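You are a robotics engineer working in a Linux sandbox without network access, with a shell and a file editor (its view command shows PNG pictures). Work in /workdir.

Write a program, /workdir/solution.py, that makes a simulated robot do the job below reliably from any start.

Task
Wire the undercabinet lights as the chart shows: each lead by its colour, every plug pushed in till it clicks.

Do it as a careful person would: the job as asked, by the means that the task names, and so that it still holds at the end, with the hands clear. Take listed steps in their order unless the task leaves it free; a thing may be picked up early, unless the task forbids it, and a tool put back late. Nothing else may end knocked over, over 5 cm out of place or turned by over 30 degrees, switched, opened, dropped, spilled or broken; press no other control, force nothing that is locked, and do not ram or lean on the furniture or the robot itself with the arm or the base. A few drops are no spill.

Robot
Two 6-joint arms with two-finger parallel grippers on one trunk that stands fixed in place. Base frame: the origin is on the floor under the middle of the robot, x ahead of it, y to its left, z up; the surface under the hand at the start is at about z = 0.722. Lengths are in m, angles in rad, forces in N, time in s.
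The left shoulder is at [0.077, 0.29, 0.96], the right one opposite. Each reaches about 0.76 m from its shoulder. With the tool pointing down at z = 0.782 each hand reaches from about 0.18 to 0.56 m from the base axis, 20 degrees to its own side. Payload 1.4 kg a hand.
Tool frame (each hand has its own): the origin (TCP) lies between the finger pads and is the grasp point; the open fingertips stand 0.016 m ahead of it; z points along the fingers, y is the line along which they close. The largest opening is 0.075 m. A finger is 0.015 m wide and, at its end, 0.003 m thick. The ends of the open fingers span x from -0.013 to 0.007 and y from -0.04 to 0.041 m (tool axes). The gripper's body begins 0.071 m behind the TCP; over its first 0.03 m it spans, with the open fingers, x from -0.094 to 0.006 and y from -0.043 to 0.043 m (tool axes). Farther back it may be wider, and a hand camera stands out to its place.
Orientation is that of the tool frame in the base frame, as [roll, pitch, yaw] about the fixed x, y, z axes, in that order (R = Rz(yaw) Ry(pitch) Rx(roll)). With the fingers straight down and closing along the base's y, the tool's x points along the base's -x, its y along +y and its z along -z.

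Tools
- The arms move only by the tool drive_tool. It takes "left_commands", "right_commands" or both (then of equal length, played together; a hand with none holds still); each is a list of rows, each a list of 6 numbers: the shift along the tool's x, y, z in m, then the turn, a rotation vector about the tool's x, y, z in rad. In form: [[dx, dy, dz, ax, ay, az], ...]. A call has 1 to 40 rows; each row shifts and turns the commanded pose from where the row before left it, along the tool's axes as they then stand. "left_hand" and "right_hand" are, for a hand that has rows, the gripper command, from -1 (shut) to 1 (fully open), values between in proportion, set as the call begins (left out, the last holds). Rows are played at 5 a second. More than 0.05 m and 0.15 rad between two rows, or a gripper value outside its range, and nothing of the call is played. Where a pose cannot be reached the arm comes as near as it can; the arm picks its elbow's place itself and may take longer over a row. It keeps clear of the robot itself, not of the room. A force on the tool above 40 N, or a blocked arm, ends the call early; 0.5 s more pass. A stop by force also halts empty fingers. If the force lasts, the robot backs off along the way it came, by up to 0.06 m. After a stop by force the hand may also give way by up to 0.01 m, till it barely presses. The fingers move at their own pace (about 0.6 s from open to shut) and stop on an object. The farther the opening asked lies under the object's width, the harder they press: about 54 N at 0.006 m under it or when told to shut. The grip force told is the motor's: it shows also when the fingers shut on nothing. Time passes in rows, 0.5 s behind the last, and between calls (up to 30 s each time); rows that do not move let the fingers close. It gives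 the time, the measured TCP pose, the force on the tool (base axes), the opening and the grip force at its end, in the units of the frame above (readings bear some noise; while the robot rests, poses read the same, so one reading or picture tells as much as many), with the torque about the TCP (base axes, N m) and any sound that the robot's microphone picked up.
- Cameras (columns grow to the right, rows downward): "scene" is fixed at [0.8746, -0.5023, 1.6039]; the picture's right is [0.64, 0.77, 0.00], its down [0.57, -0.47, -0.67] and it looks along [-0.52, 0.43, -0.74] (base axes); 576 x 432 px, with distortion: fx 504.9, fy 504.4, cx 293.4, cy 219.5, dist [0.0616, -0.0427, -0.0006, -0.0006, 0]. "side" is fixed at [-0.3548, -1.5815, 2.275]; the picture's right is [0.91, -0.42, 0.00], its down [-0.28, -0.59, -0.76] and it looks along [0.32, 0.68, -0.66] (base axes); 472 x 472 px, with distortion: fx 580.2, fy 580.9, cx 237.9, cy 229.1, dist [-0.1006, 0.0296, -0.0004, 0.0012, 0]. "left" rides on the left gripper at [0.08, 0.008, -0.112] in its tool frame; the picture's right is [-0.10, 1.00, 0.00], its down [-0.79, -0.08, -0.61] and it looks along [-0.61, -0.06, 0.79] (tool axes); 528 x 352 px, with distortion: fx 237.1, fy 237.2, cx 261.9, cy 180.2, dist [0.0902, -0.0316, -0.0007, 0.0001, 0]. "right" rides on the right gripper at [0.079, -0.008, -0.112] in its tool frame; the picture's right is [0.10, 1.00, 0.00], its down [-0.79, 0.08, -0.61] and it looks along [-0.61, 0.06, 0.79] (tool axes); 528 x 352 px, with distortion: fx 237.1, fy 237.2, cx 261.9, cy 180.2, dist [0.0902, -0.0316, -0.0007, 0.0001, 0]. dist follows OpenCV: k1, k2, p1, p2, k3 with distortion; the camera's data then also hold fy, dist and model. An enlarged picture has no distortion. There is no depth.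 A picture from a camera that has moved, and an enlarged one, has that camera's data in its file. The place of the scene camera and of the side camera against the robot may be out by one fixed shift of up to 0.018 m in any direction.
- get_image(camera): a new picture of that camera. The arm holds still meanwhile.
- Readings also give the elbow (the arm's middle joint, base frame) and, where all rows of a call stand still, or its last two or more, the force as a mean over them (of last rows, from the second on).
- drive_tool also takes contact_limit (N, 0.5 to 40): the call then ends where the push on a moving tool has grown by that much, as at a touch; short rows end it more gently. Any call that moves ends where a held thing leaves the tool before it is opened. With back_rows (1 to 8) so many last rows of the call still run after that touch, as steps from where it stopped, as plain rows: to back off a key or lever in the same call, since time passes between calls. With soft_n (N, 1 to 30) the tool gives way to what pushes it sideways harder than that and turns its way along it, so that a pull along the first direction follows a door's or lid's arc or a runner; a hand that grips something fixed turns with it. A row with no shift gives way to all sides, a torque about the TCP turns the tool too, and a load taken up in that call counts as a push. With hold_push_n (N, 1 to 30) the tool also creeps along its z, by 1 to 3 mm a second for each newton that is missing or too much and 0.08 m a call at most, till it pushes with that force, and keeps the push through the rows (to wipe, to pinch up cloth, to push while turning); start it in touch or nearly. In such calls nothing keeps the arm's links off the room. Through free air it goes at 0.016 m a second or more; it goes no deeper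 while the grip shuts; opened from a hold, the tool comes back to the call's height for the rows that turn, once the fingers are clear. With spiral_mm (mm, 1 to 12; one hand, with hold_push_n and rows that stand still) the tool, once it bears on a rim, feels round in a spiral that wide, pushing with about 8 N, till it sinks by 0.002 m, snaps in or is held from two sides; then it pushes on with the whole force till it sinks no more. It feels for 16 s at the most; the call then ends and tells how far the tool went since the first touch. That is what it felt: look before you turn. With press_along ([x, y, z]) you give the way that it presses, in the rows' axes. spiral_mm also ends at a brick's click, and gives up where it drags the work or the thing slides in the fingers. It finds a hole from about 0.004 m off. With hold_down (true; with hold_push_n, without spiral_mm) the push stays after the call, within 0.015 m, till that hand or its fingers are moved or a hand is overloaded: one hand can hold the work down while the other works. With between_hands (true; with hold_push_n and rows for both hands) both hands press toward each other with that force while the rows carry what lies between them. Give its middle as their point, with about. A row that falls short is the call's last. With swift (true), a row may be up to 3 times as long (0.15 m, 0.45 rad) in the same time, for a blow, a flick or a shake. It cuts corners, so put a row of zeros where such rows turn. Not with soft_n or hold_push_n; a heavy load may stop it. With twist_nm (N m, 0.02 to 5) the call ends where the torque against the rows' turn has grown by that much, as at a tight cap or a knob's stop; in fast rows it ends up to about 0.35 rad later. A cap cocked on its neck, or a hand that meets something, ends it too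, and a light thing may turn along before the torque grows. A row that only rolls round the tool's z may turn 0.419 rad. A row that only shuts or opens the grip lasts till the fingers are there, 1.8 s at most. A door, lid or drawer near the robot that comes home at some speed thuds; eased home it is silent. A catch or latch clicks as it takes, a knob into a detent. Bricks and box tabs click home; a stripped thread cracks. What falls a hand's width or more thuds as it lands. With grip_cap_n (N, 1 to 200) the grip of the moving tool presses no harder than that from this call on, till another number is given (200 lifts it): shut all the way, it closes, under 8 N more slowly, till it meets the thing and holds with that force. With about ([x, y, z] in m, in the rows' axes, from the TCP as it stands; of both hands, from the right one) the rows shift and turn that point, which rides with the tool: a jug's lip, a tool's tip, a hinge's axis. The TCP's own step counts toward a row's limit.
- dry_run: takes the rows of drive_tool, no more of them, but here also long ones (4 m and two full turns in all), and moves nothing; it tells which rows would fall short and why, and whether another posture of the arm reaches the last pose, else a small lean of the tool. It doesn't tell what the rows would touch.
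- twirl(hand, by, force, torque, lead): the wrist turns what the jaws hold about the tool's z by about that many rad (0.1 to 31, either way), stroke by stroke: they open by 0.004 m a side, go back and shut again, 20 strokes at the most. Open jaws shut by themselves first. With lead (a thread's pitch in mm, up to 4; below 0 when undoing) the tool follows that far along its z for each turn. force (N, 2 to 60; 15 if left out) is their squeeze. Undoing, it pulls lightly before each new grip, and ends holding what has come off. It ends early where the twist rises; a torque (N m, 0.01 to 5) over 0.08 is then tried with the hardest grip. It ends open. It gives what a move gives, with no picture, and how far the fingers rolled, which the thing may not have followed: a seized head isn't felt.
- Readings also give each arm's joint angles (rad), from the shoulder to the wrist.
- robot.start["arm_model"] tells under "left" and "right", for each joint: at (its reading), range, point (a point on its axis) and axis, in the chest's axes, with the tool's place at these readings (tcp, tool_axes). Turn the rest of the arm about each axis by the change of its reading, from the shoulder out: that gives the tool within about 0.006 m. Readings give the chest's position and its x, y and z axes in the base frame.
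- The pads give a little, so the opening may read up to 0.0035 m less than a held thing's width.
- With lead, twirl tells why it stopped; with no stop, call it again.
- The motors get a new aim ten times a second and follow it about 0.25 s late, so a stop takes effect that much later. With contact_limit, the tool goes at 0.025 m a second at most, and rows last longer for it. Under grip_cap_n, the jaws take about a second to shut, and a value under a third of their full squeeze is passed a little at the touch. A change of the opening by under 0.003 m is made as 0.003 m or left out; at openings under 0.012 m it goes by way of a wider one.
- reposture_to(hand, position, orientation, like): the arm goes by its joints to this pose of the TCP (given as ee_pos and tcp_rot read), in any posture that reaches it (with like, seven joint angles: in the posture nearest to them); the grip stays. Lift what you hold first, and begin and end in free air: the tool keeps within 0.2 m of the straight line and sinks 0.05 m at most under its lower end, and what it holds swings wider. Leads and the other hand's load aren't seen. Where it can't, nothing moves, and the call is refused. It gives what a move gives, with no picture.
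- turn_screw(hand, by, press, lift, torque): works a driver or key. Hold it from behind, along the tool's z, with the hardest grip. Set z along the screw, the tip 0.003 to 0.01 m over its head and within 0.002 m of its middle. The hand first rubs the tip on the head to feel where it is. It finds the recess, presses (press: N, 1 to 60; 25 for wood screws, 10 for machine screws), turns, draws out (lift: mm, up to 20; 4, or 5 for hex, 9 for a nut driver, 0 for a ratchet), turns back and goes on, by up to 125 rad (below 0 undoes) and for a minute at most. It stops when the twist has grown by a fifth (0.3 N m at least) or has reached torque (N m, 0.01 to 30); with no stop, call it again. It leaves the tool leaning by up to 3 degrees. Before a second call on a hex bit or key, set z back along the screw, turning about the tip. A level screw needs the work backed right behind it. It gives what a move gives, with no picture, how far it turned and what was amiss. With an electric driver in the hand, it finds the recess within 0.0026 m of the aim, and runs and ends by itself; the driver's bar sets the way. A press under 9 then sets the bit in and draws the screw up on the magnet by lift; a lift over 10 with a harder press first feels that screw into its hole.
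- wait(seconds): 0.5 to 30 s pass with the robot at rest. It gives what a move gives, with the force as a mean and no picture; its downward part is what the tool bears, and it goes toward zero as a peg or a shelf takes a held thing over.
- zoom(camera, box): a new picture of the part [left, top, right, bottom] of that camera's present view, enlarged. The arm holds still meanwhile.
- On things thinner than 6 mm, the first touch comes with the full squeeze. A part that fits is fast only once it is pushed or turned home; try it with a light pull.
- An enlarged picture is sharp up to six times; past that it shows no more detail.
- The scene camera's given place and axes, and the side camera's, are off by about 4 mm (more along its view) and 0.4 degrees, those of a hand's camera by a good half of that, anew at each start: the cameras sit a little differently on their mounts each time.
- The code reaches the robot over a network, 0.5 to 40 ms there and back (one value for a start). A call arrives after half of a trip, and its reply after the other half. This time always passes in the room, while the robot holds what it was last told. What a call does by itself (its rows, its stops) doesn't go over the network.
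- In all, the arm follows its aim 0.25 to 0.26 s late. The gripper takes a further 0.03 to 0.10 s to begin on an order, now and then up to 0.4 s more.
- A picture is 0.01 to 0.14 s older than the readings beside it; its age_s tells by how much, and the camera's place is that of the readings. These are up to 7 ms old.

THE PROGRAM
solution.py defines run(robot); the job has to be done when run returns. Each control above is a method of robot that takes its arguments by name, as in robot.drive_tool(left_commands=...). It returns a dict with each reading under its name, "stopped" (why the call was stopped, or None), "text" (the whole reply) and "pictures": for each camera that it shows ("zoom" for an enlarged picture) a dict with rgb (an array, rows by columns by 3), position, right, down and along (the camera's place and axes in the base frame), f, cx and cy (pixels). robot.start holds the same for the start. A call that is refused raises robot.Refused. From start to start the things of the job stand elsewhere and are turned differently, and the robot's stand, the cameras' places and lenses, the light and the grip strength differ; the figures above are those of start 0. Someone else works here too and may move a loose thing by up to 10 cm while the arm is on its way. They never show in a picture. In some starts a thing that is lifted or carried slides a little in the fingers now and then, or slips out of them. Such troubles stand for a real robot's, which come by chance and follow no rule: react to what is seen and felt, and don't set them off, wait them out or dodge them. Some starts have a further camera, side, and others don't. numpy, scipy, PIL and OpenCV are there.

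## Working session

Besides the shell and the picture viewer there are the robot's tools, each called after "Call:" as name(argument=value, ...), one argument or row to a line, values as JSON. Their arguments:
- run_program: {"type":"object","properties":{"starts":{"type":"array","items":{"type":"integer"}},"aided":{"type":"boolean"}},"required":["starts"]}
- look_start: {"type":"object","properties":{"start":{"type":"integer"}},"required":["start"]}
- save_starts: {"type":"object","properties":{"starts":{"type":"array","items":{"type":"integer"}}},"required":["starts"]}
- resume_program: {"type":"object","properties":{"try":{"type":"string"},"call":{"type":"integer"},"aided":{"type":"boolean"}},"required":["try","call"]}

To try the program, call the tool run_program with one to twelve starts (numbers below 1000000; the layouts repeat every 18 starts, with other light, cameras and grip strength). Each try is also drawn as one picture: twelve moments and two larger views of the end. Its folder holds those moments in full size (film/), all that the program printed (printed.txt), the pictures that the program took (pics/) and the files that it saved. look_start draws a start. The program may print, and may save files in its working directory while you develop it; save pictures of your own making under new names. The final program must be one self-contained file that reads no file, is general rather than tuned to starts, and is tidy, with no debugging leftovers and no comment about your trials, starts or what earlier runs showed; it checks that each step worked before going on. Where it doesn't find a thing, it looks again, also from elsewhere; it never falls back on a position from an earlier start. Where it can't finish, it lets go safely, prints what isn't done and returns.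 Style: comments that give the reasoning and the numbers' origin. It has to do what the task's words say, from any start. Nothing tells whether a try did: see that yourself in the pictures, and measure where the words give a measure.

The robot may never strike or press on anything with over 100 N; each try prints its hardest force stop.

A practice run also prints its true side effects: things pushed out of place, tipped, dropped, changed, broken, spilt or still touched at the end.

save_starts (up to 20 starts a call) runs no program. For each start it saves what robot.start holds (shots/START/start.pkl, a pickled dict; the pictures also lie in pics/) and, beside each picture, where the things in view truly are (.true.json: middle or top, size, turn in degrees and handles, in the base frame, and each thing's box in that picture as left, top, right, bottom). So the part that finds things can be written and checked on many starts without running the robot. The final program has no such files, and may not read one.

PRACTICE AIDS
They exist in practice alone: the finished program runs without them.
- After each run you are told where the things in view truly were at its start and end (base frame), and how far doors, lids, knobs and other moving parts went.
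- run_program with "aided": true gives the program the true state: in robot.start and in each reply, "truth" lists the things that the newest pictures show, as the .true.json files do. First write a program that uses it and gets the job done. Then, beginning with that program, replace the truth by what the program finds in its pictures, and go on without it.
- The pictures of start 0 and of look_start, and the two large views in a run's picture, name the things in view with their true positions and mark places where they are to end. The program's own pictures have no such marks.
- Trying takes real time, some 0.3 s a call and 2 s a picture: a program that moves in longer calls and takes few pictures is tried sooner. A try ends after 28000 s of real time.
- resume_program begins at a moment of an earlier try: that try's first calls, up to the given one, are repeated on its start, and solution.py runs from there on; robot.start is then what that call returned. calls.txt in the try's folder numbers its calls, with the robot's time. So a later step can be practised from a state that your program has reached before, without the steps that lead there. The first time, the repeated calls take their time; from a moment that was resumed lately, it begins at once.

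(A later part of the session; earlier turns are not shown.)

```bash
cd /workdir && sed -n 305,445p src/e_job.py
```

```text
        if learnt < 3:
            raise Trouble("the %s camera doesn't find the board" % arm.side)

    # -- finding plugs

    def close_view(self, around, magnify):
        """An enlarged view without the gripper and the plugs that are already in their sockets."""
        view = self.arm.look(around, magnify)
        view.hide_gripper(view.mount, self.arm.width)
        for socket in self.seated:
            view.hide(place(at_socket(socket, SEATED), box_corners(-BODY_HALF - 0.004, BODY_HALF + 0.004)))
        return view

    def spot(self, colour, near, magnify):
        """A close look at a plug that seems to lie about there. Gives its pose or None, and the view."""
        view = self.close_view(near[:3, 3], magnify)
        for rough in spot_plugs(view, colour) + [upright(near)]:
            if np.linalg.norm(rough[:3, 3] - near[:3, 3]) < 0.025:
                fit = fit_lying_plug(view, colour, rough)
                say("spot", colour, show(near)[[0, 1, 3]], show(fit.frame), fit.count, round(fit.share, 2)); keep("spot", view, [fit.frame], False)  #D
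                if fit.share > 0.5 and fit.count > 50:
                    return fit.frame, view
        say("no plug at", show(near)[[0, 1, 3]]); keep("gone", view, [], False)  #D
        return None, view

    def survey(self, colour):
        """Look over the arm's side of the table, and farther afield till all of the lead's loose plugs are seen."""
        arm, sight, count = self.arm, Sight(colour, self.seated), len(self.open_sockets(colour))
        for index, (x, y) in enumerate(OUTLOOKS):
            if index >= 2 and len(sight.plugs) >= count:
                break
            y *= SIDES[arm.side]
            arm.travel(arm.above(hand_pose((x, y, 0.28)), 0.28), opening=0)
            arm.learn(arm.look())
            view = self.close_view((x + 0.065, y, 0), 2)
            sight.add(view)
            keep("survey", view, [], False)  #D
            for rough in spot_plugs(view, colour):
                if len(sight.plugs) < count and nearest_distance(sight.places(), rough[:3, 3]) > 0.014:
                    plug = self.spot(colour, rough, 5)[0]
                    if plug is not None and nearest_distance(sight.places(), plug[:3, 3]) > 0.012:
                        sight.plugs.append(plug)
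        sight.plugs.sort(key=lambda plug: SIDES[arm.side] * plug[1, 3])
        say("SURVEY", colour, *[show(p) for p in sight.plugs], "truth", *truth_plugs(self.robot.last, arm, colour))  #D
        return sight

    # -- picking up and putting down

    def close_on(self, tool, opening):
        """Come down to that pose along the fingers' faces, but no lower than the table, and shut them."""
        up = np.array([0, 0, 1]) - tool[2, 1] * tool[:3, 1]
        tips = place(tool, [(x, y * (opening / 2 + 0.003), 0.016) for x in (0.006, -0.007) for y in (-1, 1)])
        tool = shifted(tool, up * max(0, -0.0005 - tips[:, 2].min()))
        arm, over = self.arm, shifted(tool, OVER * up)
        arm.move(over, step=0.015, rest=2, opening=opening)
        arm.settle(over)
        in_the_air = arm.force[2]
        arm.move(tool, step=0.008, rest=1)
        arm.settle(tool, in_the_air + 6)
        for _ in range(4):
            if arm.force[2] > in_the_air + 6:  # fingertips that press on the table can't slide shut
                say("backing off", arm.force[2], in_the_air)  #D
                arm.move(shifted(arm.tool, 0.0015 * up), rest=1)
        arm.move(opening=0, rest=4)
        say("closed", arm.width, mm(difference(arm.tool, tool)), arm.force.round(1), opening)  #D

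    def pick(self, colour, plug, choose):
        """Take a plug in the grip that choose gives for its pose. A close look from over it has the last word."""
        arm = self.arm
        for _ in range(3):
            seen, grip = plug, choose(plug)
            if grip is None:
                raise Trouble("no grip suits the %s plug as it lies" % colour)
            arm.travel(self.grips.hover(upright(seen) @ grip), opening=OPENINGS[0])
            plug, view = self.spot(colour, seen, 2.5)
            if plug is None:
                raise Trouble("the %s plug isn't where it was seen" % colour)
            as_seen = plug[:3, 0] @ seen[:3, 0] > math.cos(0.35) and math.dist(plug[:3, 3], seen[:3, 3]) < 0.012
            if as_seen and self.grips.possible(upright(plug) @ grip):
                break
        view.hide(place(plug, box_corners(-BODY_HALF - 0.0015, BODY_HALF + 0.0015)))
        # The cord's twist may hold a plug on an edge. The fingers press it flat from 0.3 rad off; for the rest
        # the hand rolls with it.
        roll = np.sign(edge_roll(plug)) * np.clip(1.5 * (abs(edge_roll(plug)) - 0.15), 0, 0.5)
        say("edge roll", round(edge_roll(plug), 2), round(roll, 2))  #D
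        plug = upright(plug)
        plug = next((rolled(plug, part * roll) for part in (1, 0.6) if self.grips.possible(rolled(plug, part * roll) @ grip)), plug)
        opening = self.grips.opening(plug @ grip, np.vstack(list(coloured_points(view).values())))
        self.close_on(plug @ grip, min(opening, OPENINGS[1]) if abs(roll) > 0.2 else opening)
        # The opening reads 13 mm on the flat sides and 17 to 19 mm on two edges. A cord beside the plug adds 2 mm.
        if not (0.0115 < arm.width < 0.0142 or 0.0165 < arm.width < 0.0195):
            raise Trouble("the fingers closed on something other than the %s plug alone" % colour)
        self.held = inverse(arm.tool) @ plug
        self.held[1, 3] = 0  # the fingers centre it
        self.draw_clear()

    def draw_clear(self):
        """Draw the held plug out from under those in the sockets, which it would hook on its way up."""
        x, y, _ = place(self.arm.tool, self.held[:3, 3])
        goal = shifted(self.arm.tool, (-0.08 - x, 0, 0.004))
        if x > -0.08 and any(abs(y - SOCKET_Y[socket]) < 0.04 for socket in self.seated) and self.arm.reaches(goal):
            self.arm.move(goal, step=0.01, rest=0)

    def lost_end(self, sight):
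        """Where the cord runs out of sight, over the table's edge or onto the board, as the pose of a plug."""
        known = sight.places() + [(-0.03, SOCKET_Y[socket]) for socket in CHART[sight.colour] if socket in self.seated]
        ends = []
        for point in sight.own[::3]:
            around = sight.own[np.linalg.norm(sight.own - point, axis=1) < 0.03]
            if len(around) >= 20 and nearest_distance(known, point) > 0.07:
                ends.append((point, point - around.mean(0)))  # at an end the cord lies all to one side
        if not ends:
            raise Trouble("a %s plug and its cord are out of sight" % sight.colour)
        point, way = max(ends, key=lambda end: np.linalg.norm(end[1]))
        return flat(*point, LYING, math.atan2(way[1], way[0]))

    def pick_by_cord(self, sight, plug):
        """Take the cord as near as may be behind a plug that the fingers can't get at."""
        arm, behind = self.arm, place(plug, (-0.04, 0, 0))
        for spot in sorted(sight.own[::2], key=lambda point: math.dist(point, behind[:2])):
            free = nearest_distance(sight.others, spot) > 0.018 and nearest_distance(sight.places(), spot) > 0.034
            cord = cord_at(sight.own, spot) if free and spot[0] > TABLE_FRONT + 0.015 else None
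            if cord is None or math.dist(spot, behind[:2]) > 0.12:
                continue
            if cord[:3, 0] @ (plug[:3, 3] - cord[:3, 3]) < 0:
                cord = cord @ flat(0, 0, 0, math.pi)
            grip = self.grips.for_turning(cord)
            if grip is not None:
                break
        else:
            raise Trouble("no grip reaches a %s plug or its cord" % sight.colour)
        arm.travel(self.grips.hover(cord @ grip), opening=OPENINGS[0])
        view = self.close_view(cord[:3, 3], 2)
        points = coloured_points(view)[sight.colour]
        keep("cord", view, [cord], False)  #D
        again = cord_at(points, cord[:2, 3]) if nearest_distance(points, cord[:3, 3]) < 0.03 else None
        if again is None:
            raise Trouble("the %s cord doesn't lie as it was seen" % sight.colour)
        # A cord is thin, so the fingertips go right down to the table.
        tool = shifted(cord, again[:3, 3] - cord[:3, 3] - [0, 0, 0.0015]) @ grip
        self.close_on(tool, self.grips.opening(tool, sight.others))
```

```bash
cd /workdir && cat src/a_geom.py src/b_vision.py
```

```text
import itertools
import math

import cv2
import numpy as np
from scipy.spatial.transform import Rotation

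# ---------------------------------------------------------------------------
# The job and its parts
# ---------------------------------------------------------------------------
# All planning is in the board's frame: x = 0 is the plane of the socket faces,
# with +x into the sockets, y = 0 is the dimmer's middle and z = 0 the table.
# The parts' sizes were measured in close pictures from many sides.

# The chart, row by row. The dimmer's socket is named first.
CHART = {
    "red": ("DIMMER IN", "DRIVER OUT"),
    "blue": ("DIMMER B", "SINK"),
    "green": ("DIMMER C", "RANGE"),
    "yellow": ("DIMMER A", "BAR"),
}
SOCKET_Y = {
    "DRIVER OUT": 0.2397, "SINK": 0.145, "DIMMER IN": 0.069, "DIMMER A": 0.023,
    "DIMMER B": -0.023, "DIMMER C": -0.069, "RANGE": -0.145, "BAR": -0.233,
}
SOCKET_Z, SOCKET_RADIUS = 0.0351, 0.0031
# Boxes as (low corner, high corner, edge radius): four white units, the black
# driver, and the brown board under them.
UNIT_SPANS = [(-0.095, 0.095), (0.1068, 0.183), (-0.183, -0.1068), (-0.271, -0.1948), (0.1948, 0.2842)]
UNIT_TOP = 0.0555
BOXES = [(np.array([0, a, 0.0178]), np.array([0.0862, b, UNIT_TOP]), 0.0042) for a, b in UNIT_SPANS]
BOXES.append((np.array([-0.0193, -0.2781, 0]), np.array([0.1297, 0.292, 0.0168]), 0.001))
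DRIVER, BOARD = 4, 5

# A plug's frame: origin in the middle of its coloured body, x toward the pin.
BODY_HALF = np.array([0.0139, 0.00686, 0.00686])
BODY_EDGE_RADIUS = 0.0025
PIN_LENGTH = BOOT_LENGTH = 0.010
PIN_RADIUS = 0.0028
BOOT_RADII = (0.00436, 0.00288)  # at the body and at the cord
CORD_RADIUS = 0.002

TABLE_HEIGHT = 0.722  # in the base frame, as the task gives it
TABLE_FRONT = -0.24

# ---------------------------------------------------------------------------
# Geometry. A pose is a 4 x 4 matrix; a twist is a shift and a rotation vector.
# ---------------------------------------------------------------------------


def turn(vector):
    return cv2.Rodrigues(np.asarray(vector, float))[0]


def rotation_vector(matrix):
    return cv2.Rodrigues(np.ascontiguousarray(matrix))[0].ravel()


def pose(position=(0, 0, 0), rotation=np.eye(3)):
    result = np.eye(4)
    result[:3, :3], result[:3, 3] = rotation, position
    return result


def inverse(frame):
    return pose(-frame[:3, :3].T @ frame[:3, 3], frame[:3, :3].T)


def place(frame, points):
    return np.asarray(points, float) @ frame[:3, :3].T + frame[:3, 3]


def shifted(frame, shift):
    return pose(frame[:3, 3] + shift, frame[:3, :3])


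def nudged(frame, twist):
    """The frame shifted, and turned about its own origin, along the outer axes."""
    return pose(frame[:3, 3] + twist[:3], turn(twist[3:]) @ frame[:3, :3])


def difference(goal, frame):
    """The twist that nudges frame onto goal."""
    angle = Rotation.from_matrix(goal[:3, :3] @ frame[:3, :3].T).as_rotvec()
    return np.r_[goal[:3, 3] - frame[:3, 3], angle]


def box_corners(low, high):
    return np.array(list(itertools.product(*zip(low, high))))


def gap_to_box(points, low, high):
    return np.linalg.norm(np.maximum(np.maximum(low - points, points - high), 0), axis=-1)


def wrapped(angle):
    return (angle + math.pi) % (2 * math.pi) - math.pi


def flat(x, y, z, heading):
    return pose((x, y, z), turn([0, 0, heading]))


def heading_of(frame):
    return math.atan2(frame[1, 0], frame[0, 0])


FINGERS_DOWN = np.diag([-1.0, 1.0, -1.0])


def hand_pose(position, heading=0.0, pitch=0.0, roll=0.0):
    """A tool pose. At heading 0 its camera is on the robot's side; pitch leans the fingers forward."""
    return pose(position, turn([0, 0, heading]) @ turn([roll, 0, 0]) @ turn([0, -pitch, 0]) @ FINGERS_DOWN)


def hand_angles(frame):
    heading, roll, tilt = Rotation.from_matrix(frame[:3, :3] @ FINGERS_DOWN).as_euler("ZXY")
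    return np.array([heading, -tilt, roll])


# ---------------------------------------------------------------------------
# Pictures
# ---------------------------------------------------------------------------


def camera_pose(picture):
    axes = np.stack([picture["right"], picture["down"], picture["along"]], 1)
    return pose(picture["position"], Rotation.from_matrix(axes).as_matrix())


# A finger is a wedge on a rack as deep as the gripper's body. Sections in the tool frame: front x, back x,
# thickness, z.
FINGER_END, FINGER_ROOT, FINGER_RACK = np.array([
    (0.007, -0.013, 0.005, 0.018), (0.008, -0.072, 0.032, -0.05), (0.008, -0.094, 0.036, -0.052)])


def finger_hulls(width):
    """Convex hulls, in the tool frame, that cover the two fingers and the gripper's body."""
    hulls = [[(x, sign * (width / 2 + y), z) for front, back, thickness, z in (FINGER_END, FINGER_ROOT)
              for x in (front, back) for y in (-0.001, thickness)] for sign in (-1, 1)]
    half = max(0.046, width / 2 + 0.03)
    hulls.append([(x, y, z) for x in (0.008, -0.09) for y in (-half, half) for z in (-0.05, -0.13)])
    return hulls


class View:
    """An undistorted picture with the pose of its camera in the board's frame."""

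    def __init__(self, picture, camera):
        self.focal = np.array([picture["f"], picture.get("fy", picture["f"])])
        self.centre = np.array([picture["cx"], picture["cy"]])
        rgb = np.ascontiguousarray(picture["rgb"])
        self.hidden = np.zeros(rgb.shape[:2], np.uint8)
        if picture.get("dist") is not None:
            lens = np.diag([*self.focal, 1.0])
            lens[:2, 2] = self.centre
            rgb = cv2.undistort(rgb, lens, np.array(picture["dist"], float))
            self.hidden[rgb.max(2) == 0] = 1
        self.rgb = rgb.astype(np.float32)
        self.camera = camera

    def hide(self, points, camera=None):
        """Leave out what the convex hull of these points covers."""
        corners = np.clip(self.pixels(points, camera), -1e5, 1e5)
        cv2.fillConvexPoly(self.hidden, cv2.convexHull(np.round(corners).astype(np.int32)), 1)

    def hide_gripper(self, mount, width):
        for hull in finger_hulls(width):
            self.hide(hull, mount)
        self.hidden = cv2.dilate(self.hidden, np.ones((7, 7), np.uint8))

    def pixels(self, points, camera=None):
        local = place(inverse(self.camera if camera is None else camera), points)
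        return local[..., :2] / np.maximum(local[..., 2:], 1e-3) * self.focal + self.centre

    def rays(self, pixels):
        flat_part = (np.asarray(pixels, float) - self.centre) / self.focal
        return np.concatenate([flat_part, np.ones_like(flat_part[..., :1])], -1) @ self.camera[:3, :3].T

    def on_level(self, pixels, height):
        """Where the pixels' rays meet the level plane at that height."""
        rays, eye = self.rays(pixels), self.camera[:3, 3]
        return eye + rays * (height - eye[2]) / np.minimum(rays[..., 2:], -1e-3)

    def shows(self, points, border=4):
        """Which points fall inside the picture and beside the gripper."""
        pixels = self.pixels(points)
        rows, columns = self.hidden.shape
        inside = (pixels > border).all(-1) & (pixels < [columns - border - 1, rows - border - 1]).all(-1)
        inside &= place(inverse(self.camera), points)[..., 2] > 0.02
        spots = np.where(inside[..., None], pixels, 0).astype(int)
        return inside & (self.hidden[spots[..., 1], spots[..., 0]] == 0)

    def scale(self, point):
        """Pixels per metre at that point."""
        return self.focal[0] / max(place(inverse(self.camera), point)[2], 0.02)


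def sample(image, pixels):
    pixels = np.asarray(pixels, np.float32)
    return cv2.remap(image, pixels[..., 0], pixels[..., 1], cv2.INTER_LINEAR, borderMode=cv2.BORDER_REPLICATE)


# ---------------------------------------------------------------------------
# Fitting a known shape to the edges in a picture
# ---------------------------------------------------------------------------
# An outline is an array of rows: point (3), outward normal (3), tangent (3),
# and the index of the image channel that falls when one steps outward there.


def outline_rows(points, normals, tangents, channel):
    rows = np.zeros((len(points), 10))
    rows[:, :3], rows[:, 3:6], rows[:, 6:9], rows[:, 9] = points, normals, tangents, channel
    return rows


def box_outline(low, high, radius, eye, step, channel):
    """The silhouette of a box with rounded edges, as seen from eye."""
    low, high = low + radius, high - radius
    rows = []
    for along in range(3):
        i, j = (along + 1) % 3, (along + 2) % 3
        count = max(2, int((high[along] - low[along]) / step))
        for sign_i, sign_j in ((-1, -1), (-1, 1), (1, -1), (1, 1)):
            points = np.zeros((count, 3))
            points[:, along] = low[along] + (high[along] - low[along]) * (np.arange(count) + 0.5) / count
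            points[:, i], points[:, j] = high[i] if sign_i > 0 else low[i], high[j] if sign_j > 0 else low[j]
            ahead_i, ahead_j = (eye[i] - points[0, i]) * sign_i, (eye[j] - points[0, j]) * sign_j
            if ahead_i * ahead_j < 0:  # one of the edge's two faces is seen, the other not
                normal = np.zeros(3)
                normal[i], normal[j] = sign_i * abs(ahead_j), sign_j * abs(ahead_i)
                normal /= np.linalg.norm(normal)
                rows.append(outline_rows(points + radius * normal, normal, np.eye(3)[along], channel))
    return np.vstack(rows)


def behind_box(points, eye, low, high):
    """Which points the box hides from eye."""
    way = eye - points
    way = np.where(np.abs(way) < 1e-9, 1e-9, way)
    first, second = (low - points) / way, (high - points) / way
    enters, leaves = np.minimum(first, second).max(1), np.maximum(first, second).min(1)
    return (enters < leaves) & (leaves > 0)


def find_edges(view, channels, outline, frame, reach):
    """Search across the outline, reach pixels to either side, for the steepest fall of its channel."""
    points = place(frame, outline[:, :3])
    pixels = view.pixels(points)
    tangent = view.pixels(points + 1e-4 * outline[:, 6:9] @ frame[:3, :3].T) - pixels
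    outward = view.pixels(points + 1e-4 * outline[:, 3:6] @ frame[:3, :3].T) - pixels
    across = tangent[:, ::-1] * [1, -1] / (np.linalg.norm(tangent, axis=1, keepdims=True) + 1e-12)
    across *= np.sign((across * outward).sum(1, keepdims=True))
    steps = np.arange(-reach - 1, reach + 1.01, 0.5)
    probes = pixels[:, None] + steps[:, None] * across[:, None]
    profiles = np.zeros(probes.shape[:2], np.float32)
    for index, channel in enumerate(channels):
        own = outline[:, 9] == index
        if own.any():
            profiles[own] = sample(channel, probes[own])
    fall, offsets = profiles[:, :-3] - profiles[:, 3:], (steps[3:] + steps[:-3]) / 2
    best = 1 + (fall * np.exp(-0.5 * (offsets / reach) ** 2))[:, 1:-1].argmax(1)
    before, peak, after = (fall[np.arange(len(best)), best + k] for k in (-1, 0, 1))
    found = (peak > 0.12) & (peak >= before) & (peak >= after)  # channels are scaled to a contrast near 1
    offset = offsets[best] + 0.25 * (before - after) / np.minimum(before - 2 * peak + after, -1e-6)
    edges = pixels + offset[:, None] * across
    # The true edge lies where the colour is halfway between that on its two sides.
    steps = np.linspace(-2, 2, 9)
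    colours = sample(view.rgb, edges[:, None] + steps[:, None] * across[:, None])
    contrast = colours[:, :1] - colours[:, -1:]
    inside = ((colours - colours[:, -1:]) * contrast).sum(2) / ((contrast ** 2).sum(2) + 1e-6)
    offset = np.clip((inside[:, 1:] + inside[:, :-1]).sum(1) / 4 - 2, -1, 1)
    return found, edges + offset[:, None] * across, across


class Fit:
    """A shape's pose fitted to a picture's edges, held by a Gaussian prior on its twist.

    outline_at(frame) gives the visible outline. noise is an edge's error in pixels, set well above the
    true scatter because neighbouring edges err alike. share tells how much of the outline was matched.
    """

    def __init__(self, view, channels, outline_at, prior, covariance, reaches, noise, start=None):
        self.frame = prior if start is None else start
        self.covariance, self.count, self.share = covariance, 0, 0.0
        stiffness = np.linalg.inv(covariance)
        for reach in reaches:
            outline = outline_at(self.frame)
            if len(outline) < 8:
                self.count, self.share = 0, 0.0
                return
            found, edges, across = find_edges(view, channels, outline, self.frame, reach)
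            local, edges, across = outline[found, :3], edges[found], across[found]
            for _ in range(5):
                points = place(self.frame, local)
                pixels = view.pixels(points)
                miss = ((pixels - edges) * across).sum(1)
                slope = np.stack([((view.pixels(points + 1e-5 * axis) - pixels) * across).sum(1) / 1e-5
                                  for axis in np.eye(3)], 1)
                jacobian = np.hstack([slope, np.cross(points - self.frame[:3, 3], slope)])
                weight = 1 / (1 + (miss / max(0.6, reach / 3)) ** 2) ** 2 / noise ** 2
                information = stiffness + jacobian.T @ (jacobian * weight[:, None])
                pull = stiffness @ difference(prior, self.frame) - jacobian.T @ (weight * miss)
                self.frame = nudged(self.frame, np.linalg.solve(information, pull))
            self.covariance = np.linalg.inv(information)
            self.count = int((np.abs(miss) < 1.0).sum())
            self.share = self.count / len(outline)


# ---------------------------------------------------------------------------
# Seeing the board
# ---------------------------------------------------------------------------


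def hole_outline(y, z, count):
    angles = np.arange(count) * 2 * math.pi / count
    normals = np.stack([0 * angles, np.cos(angles), np.sin(angles)], 1)
    return outline_rows([0, y, z] + SOCKET_RADIUS * normals, normals, np.cross(normals, [1, 0, 0]), 1)


def board_outline(view, frame):
    eye = place(inverse(frame), view.camera[:3, 3])
    rows = []
    for index, (low, high, radius) in enumerate(BOXES):
        own = box_outline(low, high, radius, eye, 0.004, int(index >= DRIVER))
        for other, (low, high, _) in enumerate(BOXES):
            if other != index:
                own = own[~behind_box(own[:, :3], eye, low + 0.001, high - 0.001)]
        rows.append(own)
    if eye[0] < -0.04:  # the holes show only from well in front of them
        rows += [hole_outline(y, SOCKET_Z, 16) for y in SOCKET_Y.values()]
    rows = np.vstack(rows)
    return rows[view.shows(place(frame, rows[:, :3]))]


def fit_board(view, prior, covariance, reaches, start=None, board=np.eye(4)):
    """Fit a frame in which the board stands at the pose board."""
    bright = np.sqrt(view.rgb.mean(2) + 8) / 5  # the root evens out edges in light and in shade

    def outline_at(frame):
        outline = board_outline(view, frame @ board)
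        outline[:, :3] += board[:3, 3]
        return outline

    return Fit(view, [bright, -bright], outline_at, prior, covariance, reaches, 1.5, start)


def sketch_board(view, camera, shrink, border):
    """A small drawing of the board's blue channel: white units, dark board and driver, mid-grey table."""
    rows, columns = view.hidden.shape
    sketch = np.zeros((rows // shrink + 2 * border, columns // shrink + 2 * border), np.float32)

    def draw(low, high, shade):
        points = np.array([(x, y, z) for x in np.linspace(low[0], high[0], 3)
                           for y in np.linspace(low[1], high[1], 12) for z in (low[2], high[2])])
        points = points[place(inverse(camera), points)[:, 2] > 0.03]
        if len(points) > 2:
            corners = np.clip((view.pixels(points, camera) + 0.5) / shrink - 0.5 + border, -3000, 3000)
            cv2.fillConvexPoly(sketch, cv2.convexHull(np.round(corners * 8).astype(np.int32)), shade, shift=3)

    low, high, _ = BOXES[BOARD]
    draw(low - [0.04, 0.04, 0], high * [1, 1, 0] + [0.03, 0.04, 0], 0.55)
    draw(low, high, 0.2)
    for index in sorted(range(BOARD), key=lambda i: -abs(np.mean(UNIT_SPANS[i]) - camera[1, 3])):
        low, high, _ = BOXES[index]
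        draw(low, high, 0.2 if index == DRIVER else 0.5)
        if index != DRIVER:
            if camera[0, 3] < 0:
                draw(low, [low[0], high[1], high[2]], 0.9)
            draw([low[0], low[1], high[2]], high, 1.0)
    return sketch


def match_board(view, cameras, reach):
    """Slide the board's sketch over the picture, up to reach rad, for each supposed camera pose.

    Gives (correlation, camera pose turned so that the sketch fits), the best first.
    """
    shrink = max(1, round(view.focal[0] / 80))
    border = int(reach * view.focal[0] / shrink)
    rows, columns = view.hidden.shape
    size = (columns // shrink, rows // shrink)
    blue = cv2.resize(view.rgb[..., 2] / 255, size, interpolation=cv2.INTER_AREA)
    seen = (cv2.resize(np.float32(view.hidden), size, interpolation=cv2.INTER_AREA) < 0.1).astype(np.float32)

    def slide(big, small):
        return cv2.matchTemplate(big, small, cv2.TM_CCORR)

    matches = []
    for camera in cameras:
        sketch = sketch_board(view, camera, shrink, border)
        drawn = np.float32(sketch > 0)
        area = slide(drawn, seen) + 1e-6
        sum_sketch, sum_blue = slide(sketch, seen), slide(drawn, blue * seen)
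        spread = (slide(sketch ** 2, seen) - sum_sketch ** 2 / area) * (slide(drawn, blue ** 2 * seen) - sum_blue ** 2 / area)
        score = (slide(sketch, blue * seen) - sum_sketch * sum_blue / area) / np.sqrt(np.maximum(spread, 1e-3))
        score *= np.minimum(1, area / (0.5 * area[border, border] + 1))  # a small overlap proves little
        down, right = (np.array(np.unravel_index(score.argmax(), score.shape)) - border) * shrink / view.focal[0]
        matches.append((float(score.max()), camera @ pose(rotation=turn([-down, right, 0]))))
    return sorted(matches, key=lambda match: -match[0])


def locate_board(picture):
    """Fit the board's frame, in the base frame, to an overview picture."""
    view = View(picture, camera_pose(picture))
    given, middle = view.camera, np.array([0.05, 0, 0.04])
    # The guesses cover all of the table that both arms reach, and a board that faces the robot.
    guesses = [inverse(flat(x, y, TABLE_HEIGHT, heading)) @ given
               for x in np.arange(0.35, 0.66, 0.075) for y in np.arange(-0.225, 0.23, 0.075)
               for heading in np.arange(-0.16, 0.17, 0.08)]
    fits = []
    for _, camera in match_board(view, guesses, 0.05)[:16]:
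        # The match turned the camera; slide the board over the table to the same effect.
        spot = view.on_level(view.pixels(middle, camera), TABLE_HEIGHT + middle[2])
        guess = flat(*spot, heading_of(given @ inverse(camera))) @ pose(-middle)
        fits.append(fit_board(view, guess, np.diag([0.03, 0.03, 0.02, 0.01, 0.01, 0.05]) ** 2, (8, 6, 4, 3, 2)))
    return max(fits, key=lambda fit: fit.count)
```

```bash
cd /workdir && cat src/c_plugs.py; cat dev/dbg.py
```

```text
# ---------------------------------------------------------------------------
# Seeing plugs and cords
# ---------------------------------------------------------------------------


def colour_masks(rgb):
    """Where each lead's colour shows.

    Log ratios don't change in shade. As (red/green, green/blue) they are about (1.0, 0.1) for red,
    (-0.4, -0.5) for blue, (-0.6, 0.45) for green, (0.2, 1.2) for yellow, (0.15, 0.3) for the table and
    (0.5, 0.2) for the board; each limit lies about halfway to the nearest of these.
    """
    logs = np.log(cv2.GaussianBlur(rgb, (0, 0), 0.6) + 8)
    warm, lime = logs[..., 0] - logs[..., 1], logs[..., 1] - logs[..., 2]
    return {
        "red": (warm > 0.66) & (lime < 0.6),
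        "blue": (lime < -0.2) & (warm < -0.12),
        "green": (warm < -0.25) & (lime > 0.12),
        "yellow": (lime > 0.72) & (warm < 0.5) & (warm > -0.1),
    }


# Mixes of red, green and blue that are high on the plug and near zero or below on wood, grey and black.
OPPONENTS = {"red": (1, -1.2, 0), "blue": (-0.6, -0.2, 0.8), "green": (-0.9, 0.9, 0), "yellow": (0.5, 0.5, -1.45)}


def plug_outline(view, frame):
    """The silhouette of the body (channel 0) and of the black boot (channel 1)."""
    eye = place(inverse(frame), view.camera[:3, 3])
    sight = eye / np.linalg.norm(eye)
    side = np.cross([1, 0, 0], sight)
    side /= np.linalg.norm(side)
    angles = (np.arange(24)[:, None] + 0.5) * math.pi / 12
    normals = np.cos(angles) * side + np.sin(angles) * np.cross(side, sight)
    corners = np.sign(normals) * (BODY_HALF - BODY_EDGE_RADIUS) + BODY_EDGE_RADIUS * normals
    body = np.vstack([box_outline(-BODY_HALF, BODY_HALF, BODY_EDGE_RADIUS, eye, 0.0007, 0),
                      outline_rows(corners, normals, np.cross(normals, sight), 0)])
    # Pin, boot and cord hide a strip of the end that faces the camera.
    for end, radius in ((1, PIN_RADIUS), (-1, BOOT_RADII[0])):
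        if end * eye[0] > BODY_HALF[0]:
            corners = np.array([[end * BODY_HALF[0], -radius, -radius], [end * 0.04, radius, radius]])
            body = body[~behind_box(body[:, :3], eye, corners.min(0), corners.max(0))]
    part = np.linspace(0.15, 0.9, 8)[:, None]
    radius = BOOT_RADII[0] + (BOOT_RADII[1] - BOOT_RADII[0]) * part
    axis = -(BODY_HALF[0] + BOOT_LENGTH * part) * [1, 0, 0]
    boot = [outline_rows(axis + sign * radius * side, sign * side, (1, 0, 0), 1) for sign in (-1, 1)]
    if sight[0] < -0.5:  # from behind, the near half of the boot's foot stands out against the body
        near = np.cross(side, [1, 0, 0])
        normals = np.cos(angles[:12]) * side + np.sin(angles[:12]) * near
        boot.append(outline_rows(BOOT_RADII[0] * normals - BODY_HALF * [1, 0, 0], normals, np.cross(normals, [1, 0, 0]), 1))
    boot = np.vstack(boot)
    return np.vstack([body, boot[~behind_box(boot[:, :3], eye, 0.0002 - BODY_HALF, BODY_HALF)]])


def plug_channels(view, colour):
    """The plug's tint and the boot's darkness.

    The tint begins a little above the background's, and levels off so that a face with a pale sheen still
    counts as plug.
    """
    tint = view.rgb @ np.float32(OPPONENTS[colour]) / (view.rgb.max(2) + 15)
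    floor = max(0.0, float(np.median(tint)) + 0.08)
    return [np.tanh(np.maximum(tint - floor, 0) / 0.25), -np.sqrt(view.rgb.max(2) + 8) / 3]


def fit_plug(view, colour, guesses, spreads, gripped=False):
    """Fit a plug to its edges from each guess in turn, and give the best fit.

    spreads is the doubt of a guess along and about the plug's own axes.
    """
    channels = plug_channels(view, colour)

    def outline_at(frame):
        outline = plug_outline(view, frame)
        if gripped:  # the pads cover the flanks
            outline = outline[np.abs(outline[:, 0]) > BODY_HALF[0] - BODY_EDGE_RADIUS]
        return outline[view.shows(place(frame, outline[:, :3]))]

    axes = np.kron(np.eye(2), guesses[0][:3, :3])
    covariance = axes @ np.diag(np.square(spreads)) @ axes.T
    # From 3 mm down to 3 pixels; the tint falls up to 2 pixels outside the true edge.
    reaches = np.geomspace(max(3.0, 0.003 * view.scale(guesses[0][:3, 3])), 3.0, 5)
    fits = []
    for guess in guesses:
        fits.append(Fit(view, channels, outline_at, guess, covariance, reaches, 1.0))
        if fits[-1].share > 0.85:
            break
    # The first guess is the likeliest, so another has to be clearly better.
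    return max(fits, key=lambda fit: fit.share * (fit.count >= 30) + 0.08 * (fit is fits[0]))


def rolled(frame, angle):
    return frame @ pose(rotation=turn([angle, 0, 0]))


def upright(plug, across=None):
    """The plug's frame, rolled till its y is level, or nearest to across. Its pin is round, so roll is free."""
    if across is None:
        across = np.cross([0, 0, 1], plug[:3, 0])
    return rolled(plug, math.atan2(across @ plug[:3, 2], across @ plug[:3, 1]))


def edge_roll(plug):
    """By how much the plug is rolled off the nearest of its four flat sides."""
    return wrapped(4 * math.atan2(plug[2, 1], plug[2, 2])) / 4


def fit_lying_plug(view, colour, rough):
    """Fit a plug on the table. Its springy cord may hold it on an edge or on its pin, and so a little higher."""

    def resting(frame):
        height = max(np.abs(frame[2, :3]) @ BODY_HALF, abs(frame[2, 0]) * (BODY_HALF[0] + PIN_LENGTH - PIN_RADIUS) + PIN_RADIUS)
        return pose(view.on_level(view.pixels(frame[:3, 3]), height), frame[:3, :3])

    guesses = [resting(rolled(rough @ pose(rotation=turn([0, tilt, 0])), roll))
               for tilt in (0, 0.3, -0.3, 0.6) for roll in (0, 0.4, -0.4, 0.78)]
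    for _ in range(2):  # the second pass is no longer held back by the rough guess
        fit = fit_plug(view, colour, guesses, (0.005, 0.005, 0.0012, 0.2, 0.1, 0.2))
        fit.frame = resting(fit.frame)
        guesses = [fit.frame]
    return fit


def fit_socket(view, socket):
    """The middle of a socket's hole, as this view shows it on the plane of the faces."""
    bright = np.sqrt(view.rgb.mean(2) + 8) / 5
    rim = hole_outline(0, 0, 32)

    def outline_at(frame):
        return rim[view.shows(place(frame, rim[:, :3]))]

    covariance = np.diag([1e-5, 0.001, 0.001, 1e-5, 1e-5, 1e-5]) ** 2
    return Fit(view, [bright, -bright], outline_at, pose((0, SOCKET_Y[socket], SOCKET_Z)), covariance, (6, 4, 2), 1.0)


def on_table(points):
    """Which points are on the table or just over its edge, leaving out the chart behind the board."""
    x, y = points[..., 0], np.abs(points[..., 1])
    return (x > -0.32) & (y < 0.76) & (x < np.where(y < 0.4, 0.14, 0.32))


def coloured_points(view):
    """For each colour, the points (x, y) of the bare table that it covers in the view, on a 2 mm grid."""
    points = {}
    for colour, mask in colour_masks(view.rgb).items():
        mask = cv2.morphologyEx(np.uint8(mask & (view.hidden == 0)), cv2.MORPH_OPEN, np.ones((2, 2), np.uint8))
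        spots = view.on_level(np.argwhere(mask)[:, ::-1], CORD_RADIUS)
        spots = spots[on_table(spots) & (gap_to_box(spots, *BOXES[BOARD][:2]) > 0)]
        points[colour] = np.unique(np.round(spots[:, :2] / 0.002), axis=0) * 0.002
    return points


def spot_plugs(view, colour):
    """Rough poses of the plugs of that colour that lie on the table, the best first.

    A pose is good if the body's corners and edges all fall on the colour, the boot falls on black and
    the colour goes on behind the boot.
    """
    height, mask = BODY_HALF[2], np.uint8(colour_masks(view.rgb)[colour] & (view.hidden == 0))
    thickness = cv2.distanceTransform(mask, cv2.DIST_L2, 5)
    rows, columns = np.nonzero(thickness > 1.5)
    if not len(rows):
        return []
    spots = view.on_level(np.stack([columns, rows], 1), height)
    scale = view.focal[0] / np.maximum(place(inverse(view.camera), spots)[:, 2], 0.02)
    # A cord is 4 mm thick and a plug 14 mm: only a plug, or a knot of cord, has a core 4.5 mm inside.
    core = thickness[rows, columns] / scale
    spots = spots[(core > 0.0045) & (core < 0.016) & on_table(spots)]
    spots = np.unique(np.round(spots / 0.002), axis=0) * 0.002
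    spots[:, 2] = height
    if not len(spots):
        return []
    spots = spots[::1 + len(spots) // 600]
    body = np.array([(x, y, z) for x in np.linspace(-0.0125, 0.0125, 5)
                     for y in (-0.0055, 0.0055) for z in (-0.004, 0.0055)])
    boot = np.array([(-BODY_HALF[0] - x, y, 0) for x in (0.003, 0.005, 0.007) for y in (-0.002, 0, 0.002)])
    cord = np.array([(-0.024 - 0.008 * math.cos(a), 0.008 * math.sin(a), z) for a in (-0.5, -0.25, 0, 0.25, 0.5) for z in (-0.002, 0.002)])
    coloured = cv2.GaussianBlur(np.float32(mask), (0, 0), 0.7)
    # The boot is under half as bright as the plug beside it.
    bright = view.rgb.max(2)
    black = np.float32(np.clip(1.6 - 2 * bright / np.median(bright[mask > 0]), 0, 1) * (1 - coloured))
    black[view.hidden > 0] = 0.7  # an unseen end is likelier to be the boot than a grey pin is
    # A plug lies flat or, less often, nose down.
    rotations = [turn([0, 0, heading]) @ turn([0, tilt, 0]) for tilt in (0, 0.6) for heading in np.arange(48) * math.pi / 24]
    scores = np.zeros((len(spots), len(rotations)))
    for index, rotation in enumerate(rotations):
        on_body, on_boot, on_cord = (sample(image, view.pixels(spots[:, None] + points @ rotation.T))
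                                     for image, points in ((coloured, body), (black, boot), (coloured, cord)))
        scores[:, index] = on_body.mean(1) + 0.3 * on_boot.mean(1) + 0.15 * on_cord.max(1) + 0.15 * rotation[2, 0]
    found = []
    while scores.max() > 0.8 and len(found) < 4:
        spot, index = np.unravel_index(scores.argmax(), scores.shape)
        found.append(pose(spots[spot], rotations[index]))
        local = place(inverse(found[-1]), spots)
        scores[(np.abs(local[:, 0]) < 0.022) & (np.abs(local[:, 1]) < 0.012)] = 0
    return found


# ---------------------------------------------------------------------------
# The hand camera's place on its gripper
# ---------------------------------------------------------------------------

FINGERTIP = np.array([0.0055, 0.002, 0.0155])  # the corner that the camera sees; y is beyond half the opening


def mount_from_fingertips(pictures, mount, width):
    """The camera's true pose in the tool frame, from pictures with the fingers open, or None.

    The camera may sit a centimetre off its given place, mostly along its view. The two fingertips, a
    known way apart, fix that. The brightest of several pictures has table behind both dark fingers.
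    """
    views = [View(picture, mount) for picture in pictures]
    bright = np.max([view.rgb.max(2) for view in views], 0)
    bright = cv2.resize(bright, None, fx=4, fy=4, interpolation=cv2.INTER_CUBIC)
    tips = np.array([FINGERTIP * [1, sign, 1] + [0, sign * width / 2, 0] for sign in (-1, 1)])
    seen = []
    for column, row in views[0].pixels(tips):
        left, top = int(column * 4) - 80, int(row * 4) - 70
        window = bright[top:top + 160, left:left + 160]
        dark = window < (np.percentile(window, 3) + np.percentile(window, 70)) / 2
        labels = cv2.connectedComponents(dark.astype(np.uint8))[1]
        if not labels[-1].any():
            return None
        rows, columns = np.nonzero(labels == np.bincount(labels[-1][labels[-1] > 0]).argmax())
        apex = rows <= rows.min() + 4
        seen.append([(left + columns[apex].mean() + 0.5) / 4 - 0.5, (top + rows.min()) / 4 - 0.5])
    rays = views[0].rays(seen)
    lengths = np.linalg.lstsq(np.stack([-rays[0], rays[1]], 1), tips[1] - tips[0], rcond=None)[0]
    eyes = tips - rays * lengths[:, None]
    if np.linalg.norm(eyes[0] - eyes[1]) > 0.002 or np.linalg.norm(eyes[0] - mount[:3, 3]) > 0.03:
        return None
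    return pose(eyes.mean(0), mount[:3, :3])


# ---- development helpers
import pickle, time
np.set_printoptions(precision=4, suppress=True, linewidth=200)
LOG = open("log.txt", "w")
VIEWS = []
CALLS = [0]
def say(*a):
    print("[%d]" % CALLS[0], *a, file=LOG, flush=True)
def mm(t):
    t = np.asarray(t)
    return np.round(np.r_[t[:3] * 1e3, np.degrees(t[3:])], 1)
def show(T):
    return np.round(np.r_[T[:3, 3] * 1e3, np.degrees(Rotation.from_matrix(T[:3, :3]).as_euler("ZYX"))], 1)
def showh(T):
    return np.round(np.r_[T[:3, 3] * 1e3, np.degrees(hand_angles(T))], 1)
def extra(o):
    return ' / '.join(l for l in o['text'].split('\n') if not l.startswith(('left_', 'right_', 'chest', 'time_s', 'left joints', 'right joints')))
def keep(name, view, frames=(), board=True):
    im = np.ascontiguousarray(view.rgb[..., ::-1].astype(np.uint8))
    im = cv2.resize(im, None, fx=1.5, fy=1.5, interpolation=cv2.INTER_CUBIC)
    def dots(P, c):
        for q in view.pixels(P):
            if np.abs(q).max() < 5000: cv2.circle(im, tuple(np.round((q + .5) * 1.5 - .5).astype(int).tolist()), 0, c, -1)
    if board: dots(board_outline(view, np.eye(4))[:, :3], (0, 0, 255))
    for f in frames:
        dots(place(f, plug_outline(view, f)[:, :3]), (255, 0, 255))
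        dots(place(f, [(x, 0, 0) for x in np.linspace(0.014, 0.024, 8)]), (255, 255, 0))
    n = CALLS[0]
    cv2.imwrite("v%03d_%s.jpg" % (n, name), im, [cv2.IMWRITE_JPEG_QUALITY, 88])
    pic = {k: v for k, v in view.picture.items() if k != 'rgb'}
    pic['png'] = cv2.imencode('.png', view.picture['rgb'])[1].tobytes()
    pickle.dump(dict(name=name, picture=pic, camera=view.camera, mount=view.mount, frames=list(frames), width=getattr(view, 'width', None)), open("v%03d_%s.pkl" % (n, name), "wb"))
class Counted:
    """Counts the calls, so that the log's numbers match calls.txt."""
    def __init__(s, robot):
        s.r = robot; s.start = robot.start; s.Refused = robot.Refused; s.truth = {}
    def __getattr__(s, k):
        f = getattr(s.r, k)
        def g(**kw):
            CALLS[0] += 1
            o = f(**kw); s.last = o
            return o
        return g
def snap(robot, name, camera='scene', box=None):
    o = robot.get_image(camera=camera) if box is None else robot.zoom(camera=camera, box=box)
    im = o['pictures'][camera if box is None else 'zoom']['rgb']
    cv2.imwrite('s%03d_%s.jpg' % (CALLS[0], name), im[..., ::-1])
    return o
def truth_plugs(o, arm, colour):
    out = []
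    for t in o.get('truth', {}).get('things', []) if isinstance(o.get('truth'), dict) else o.get('truth', []):
        if t['name'] == colour + ' plug':
            out.append(np.r_[(place(arm.from_base, t['centre']) * 1e3).round(), t.get('yaw', 0), t.get('tilt', 0)])
    return out
```

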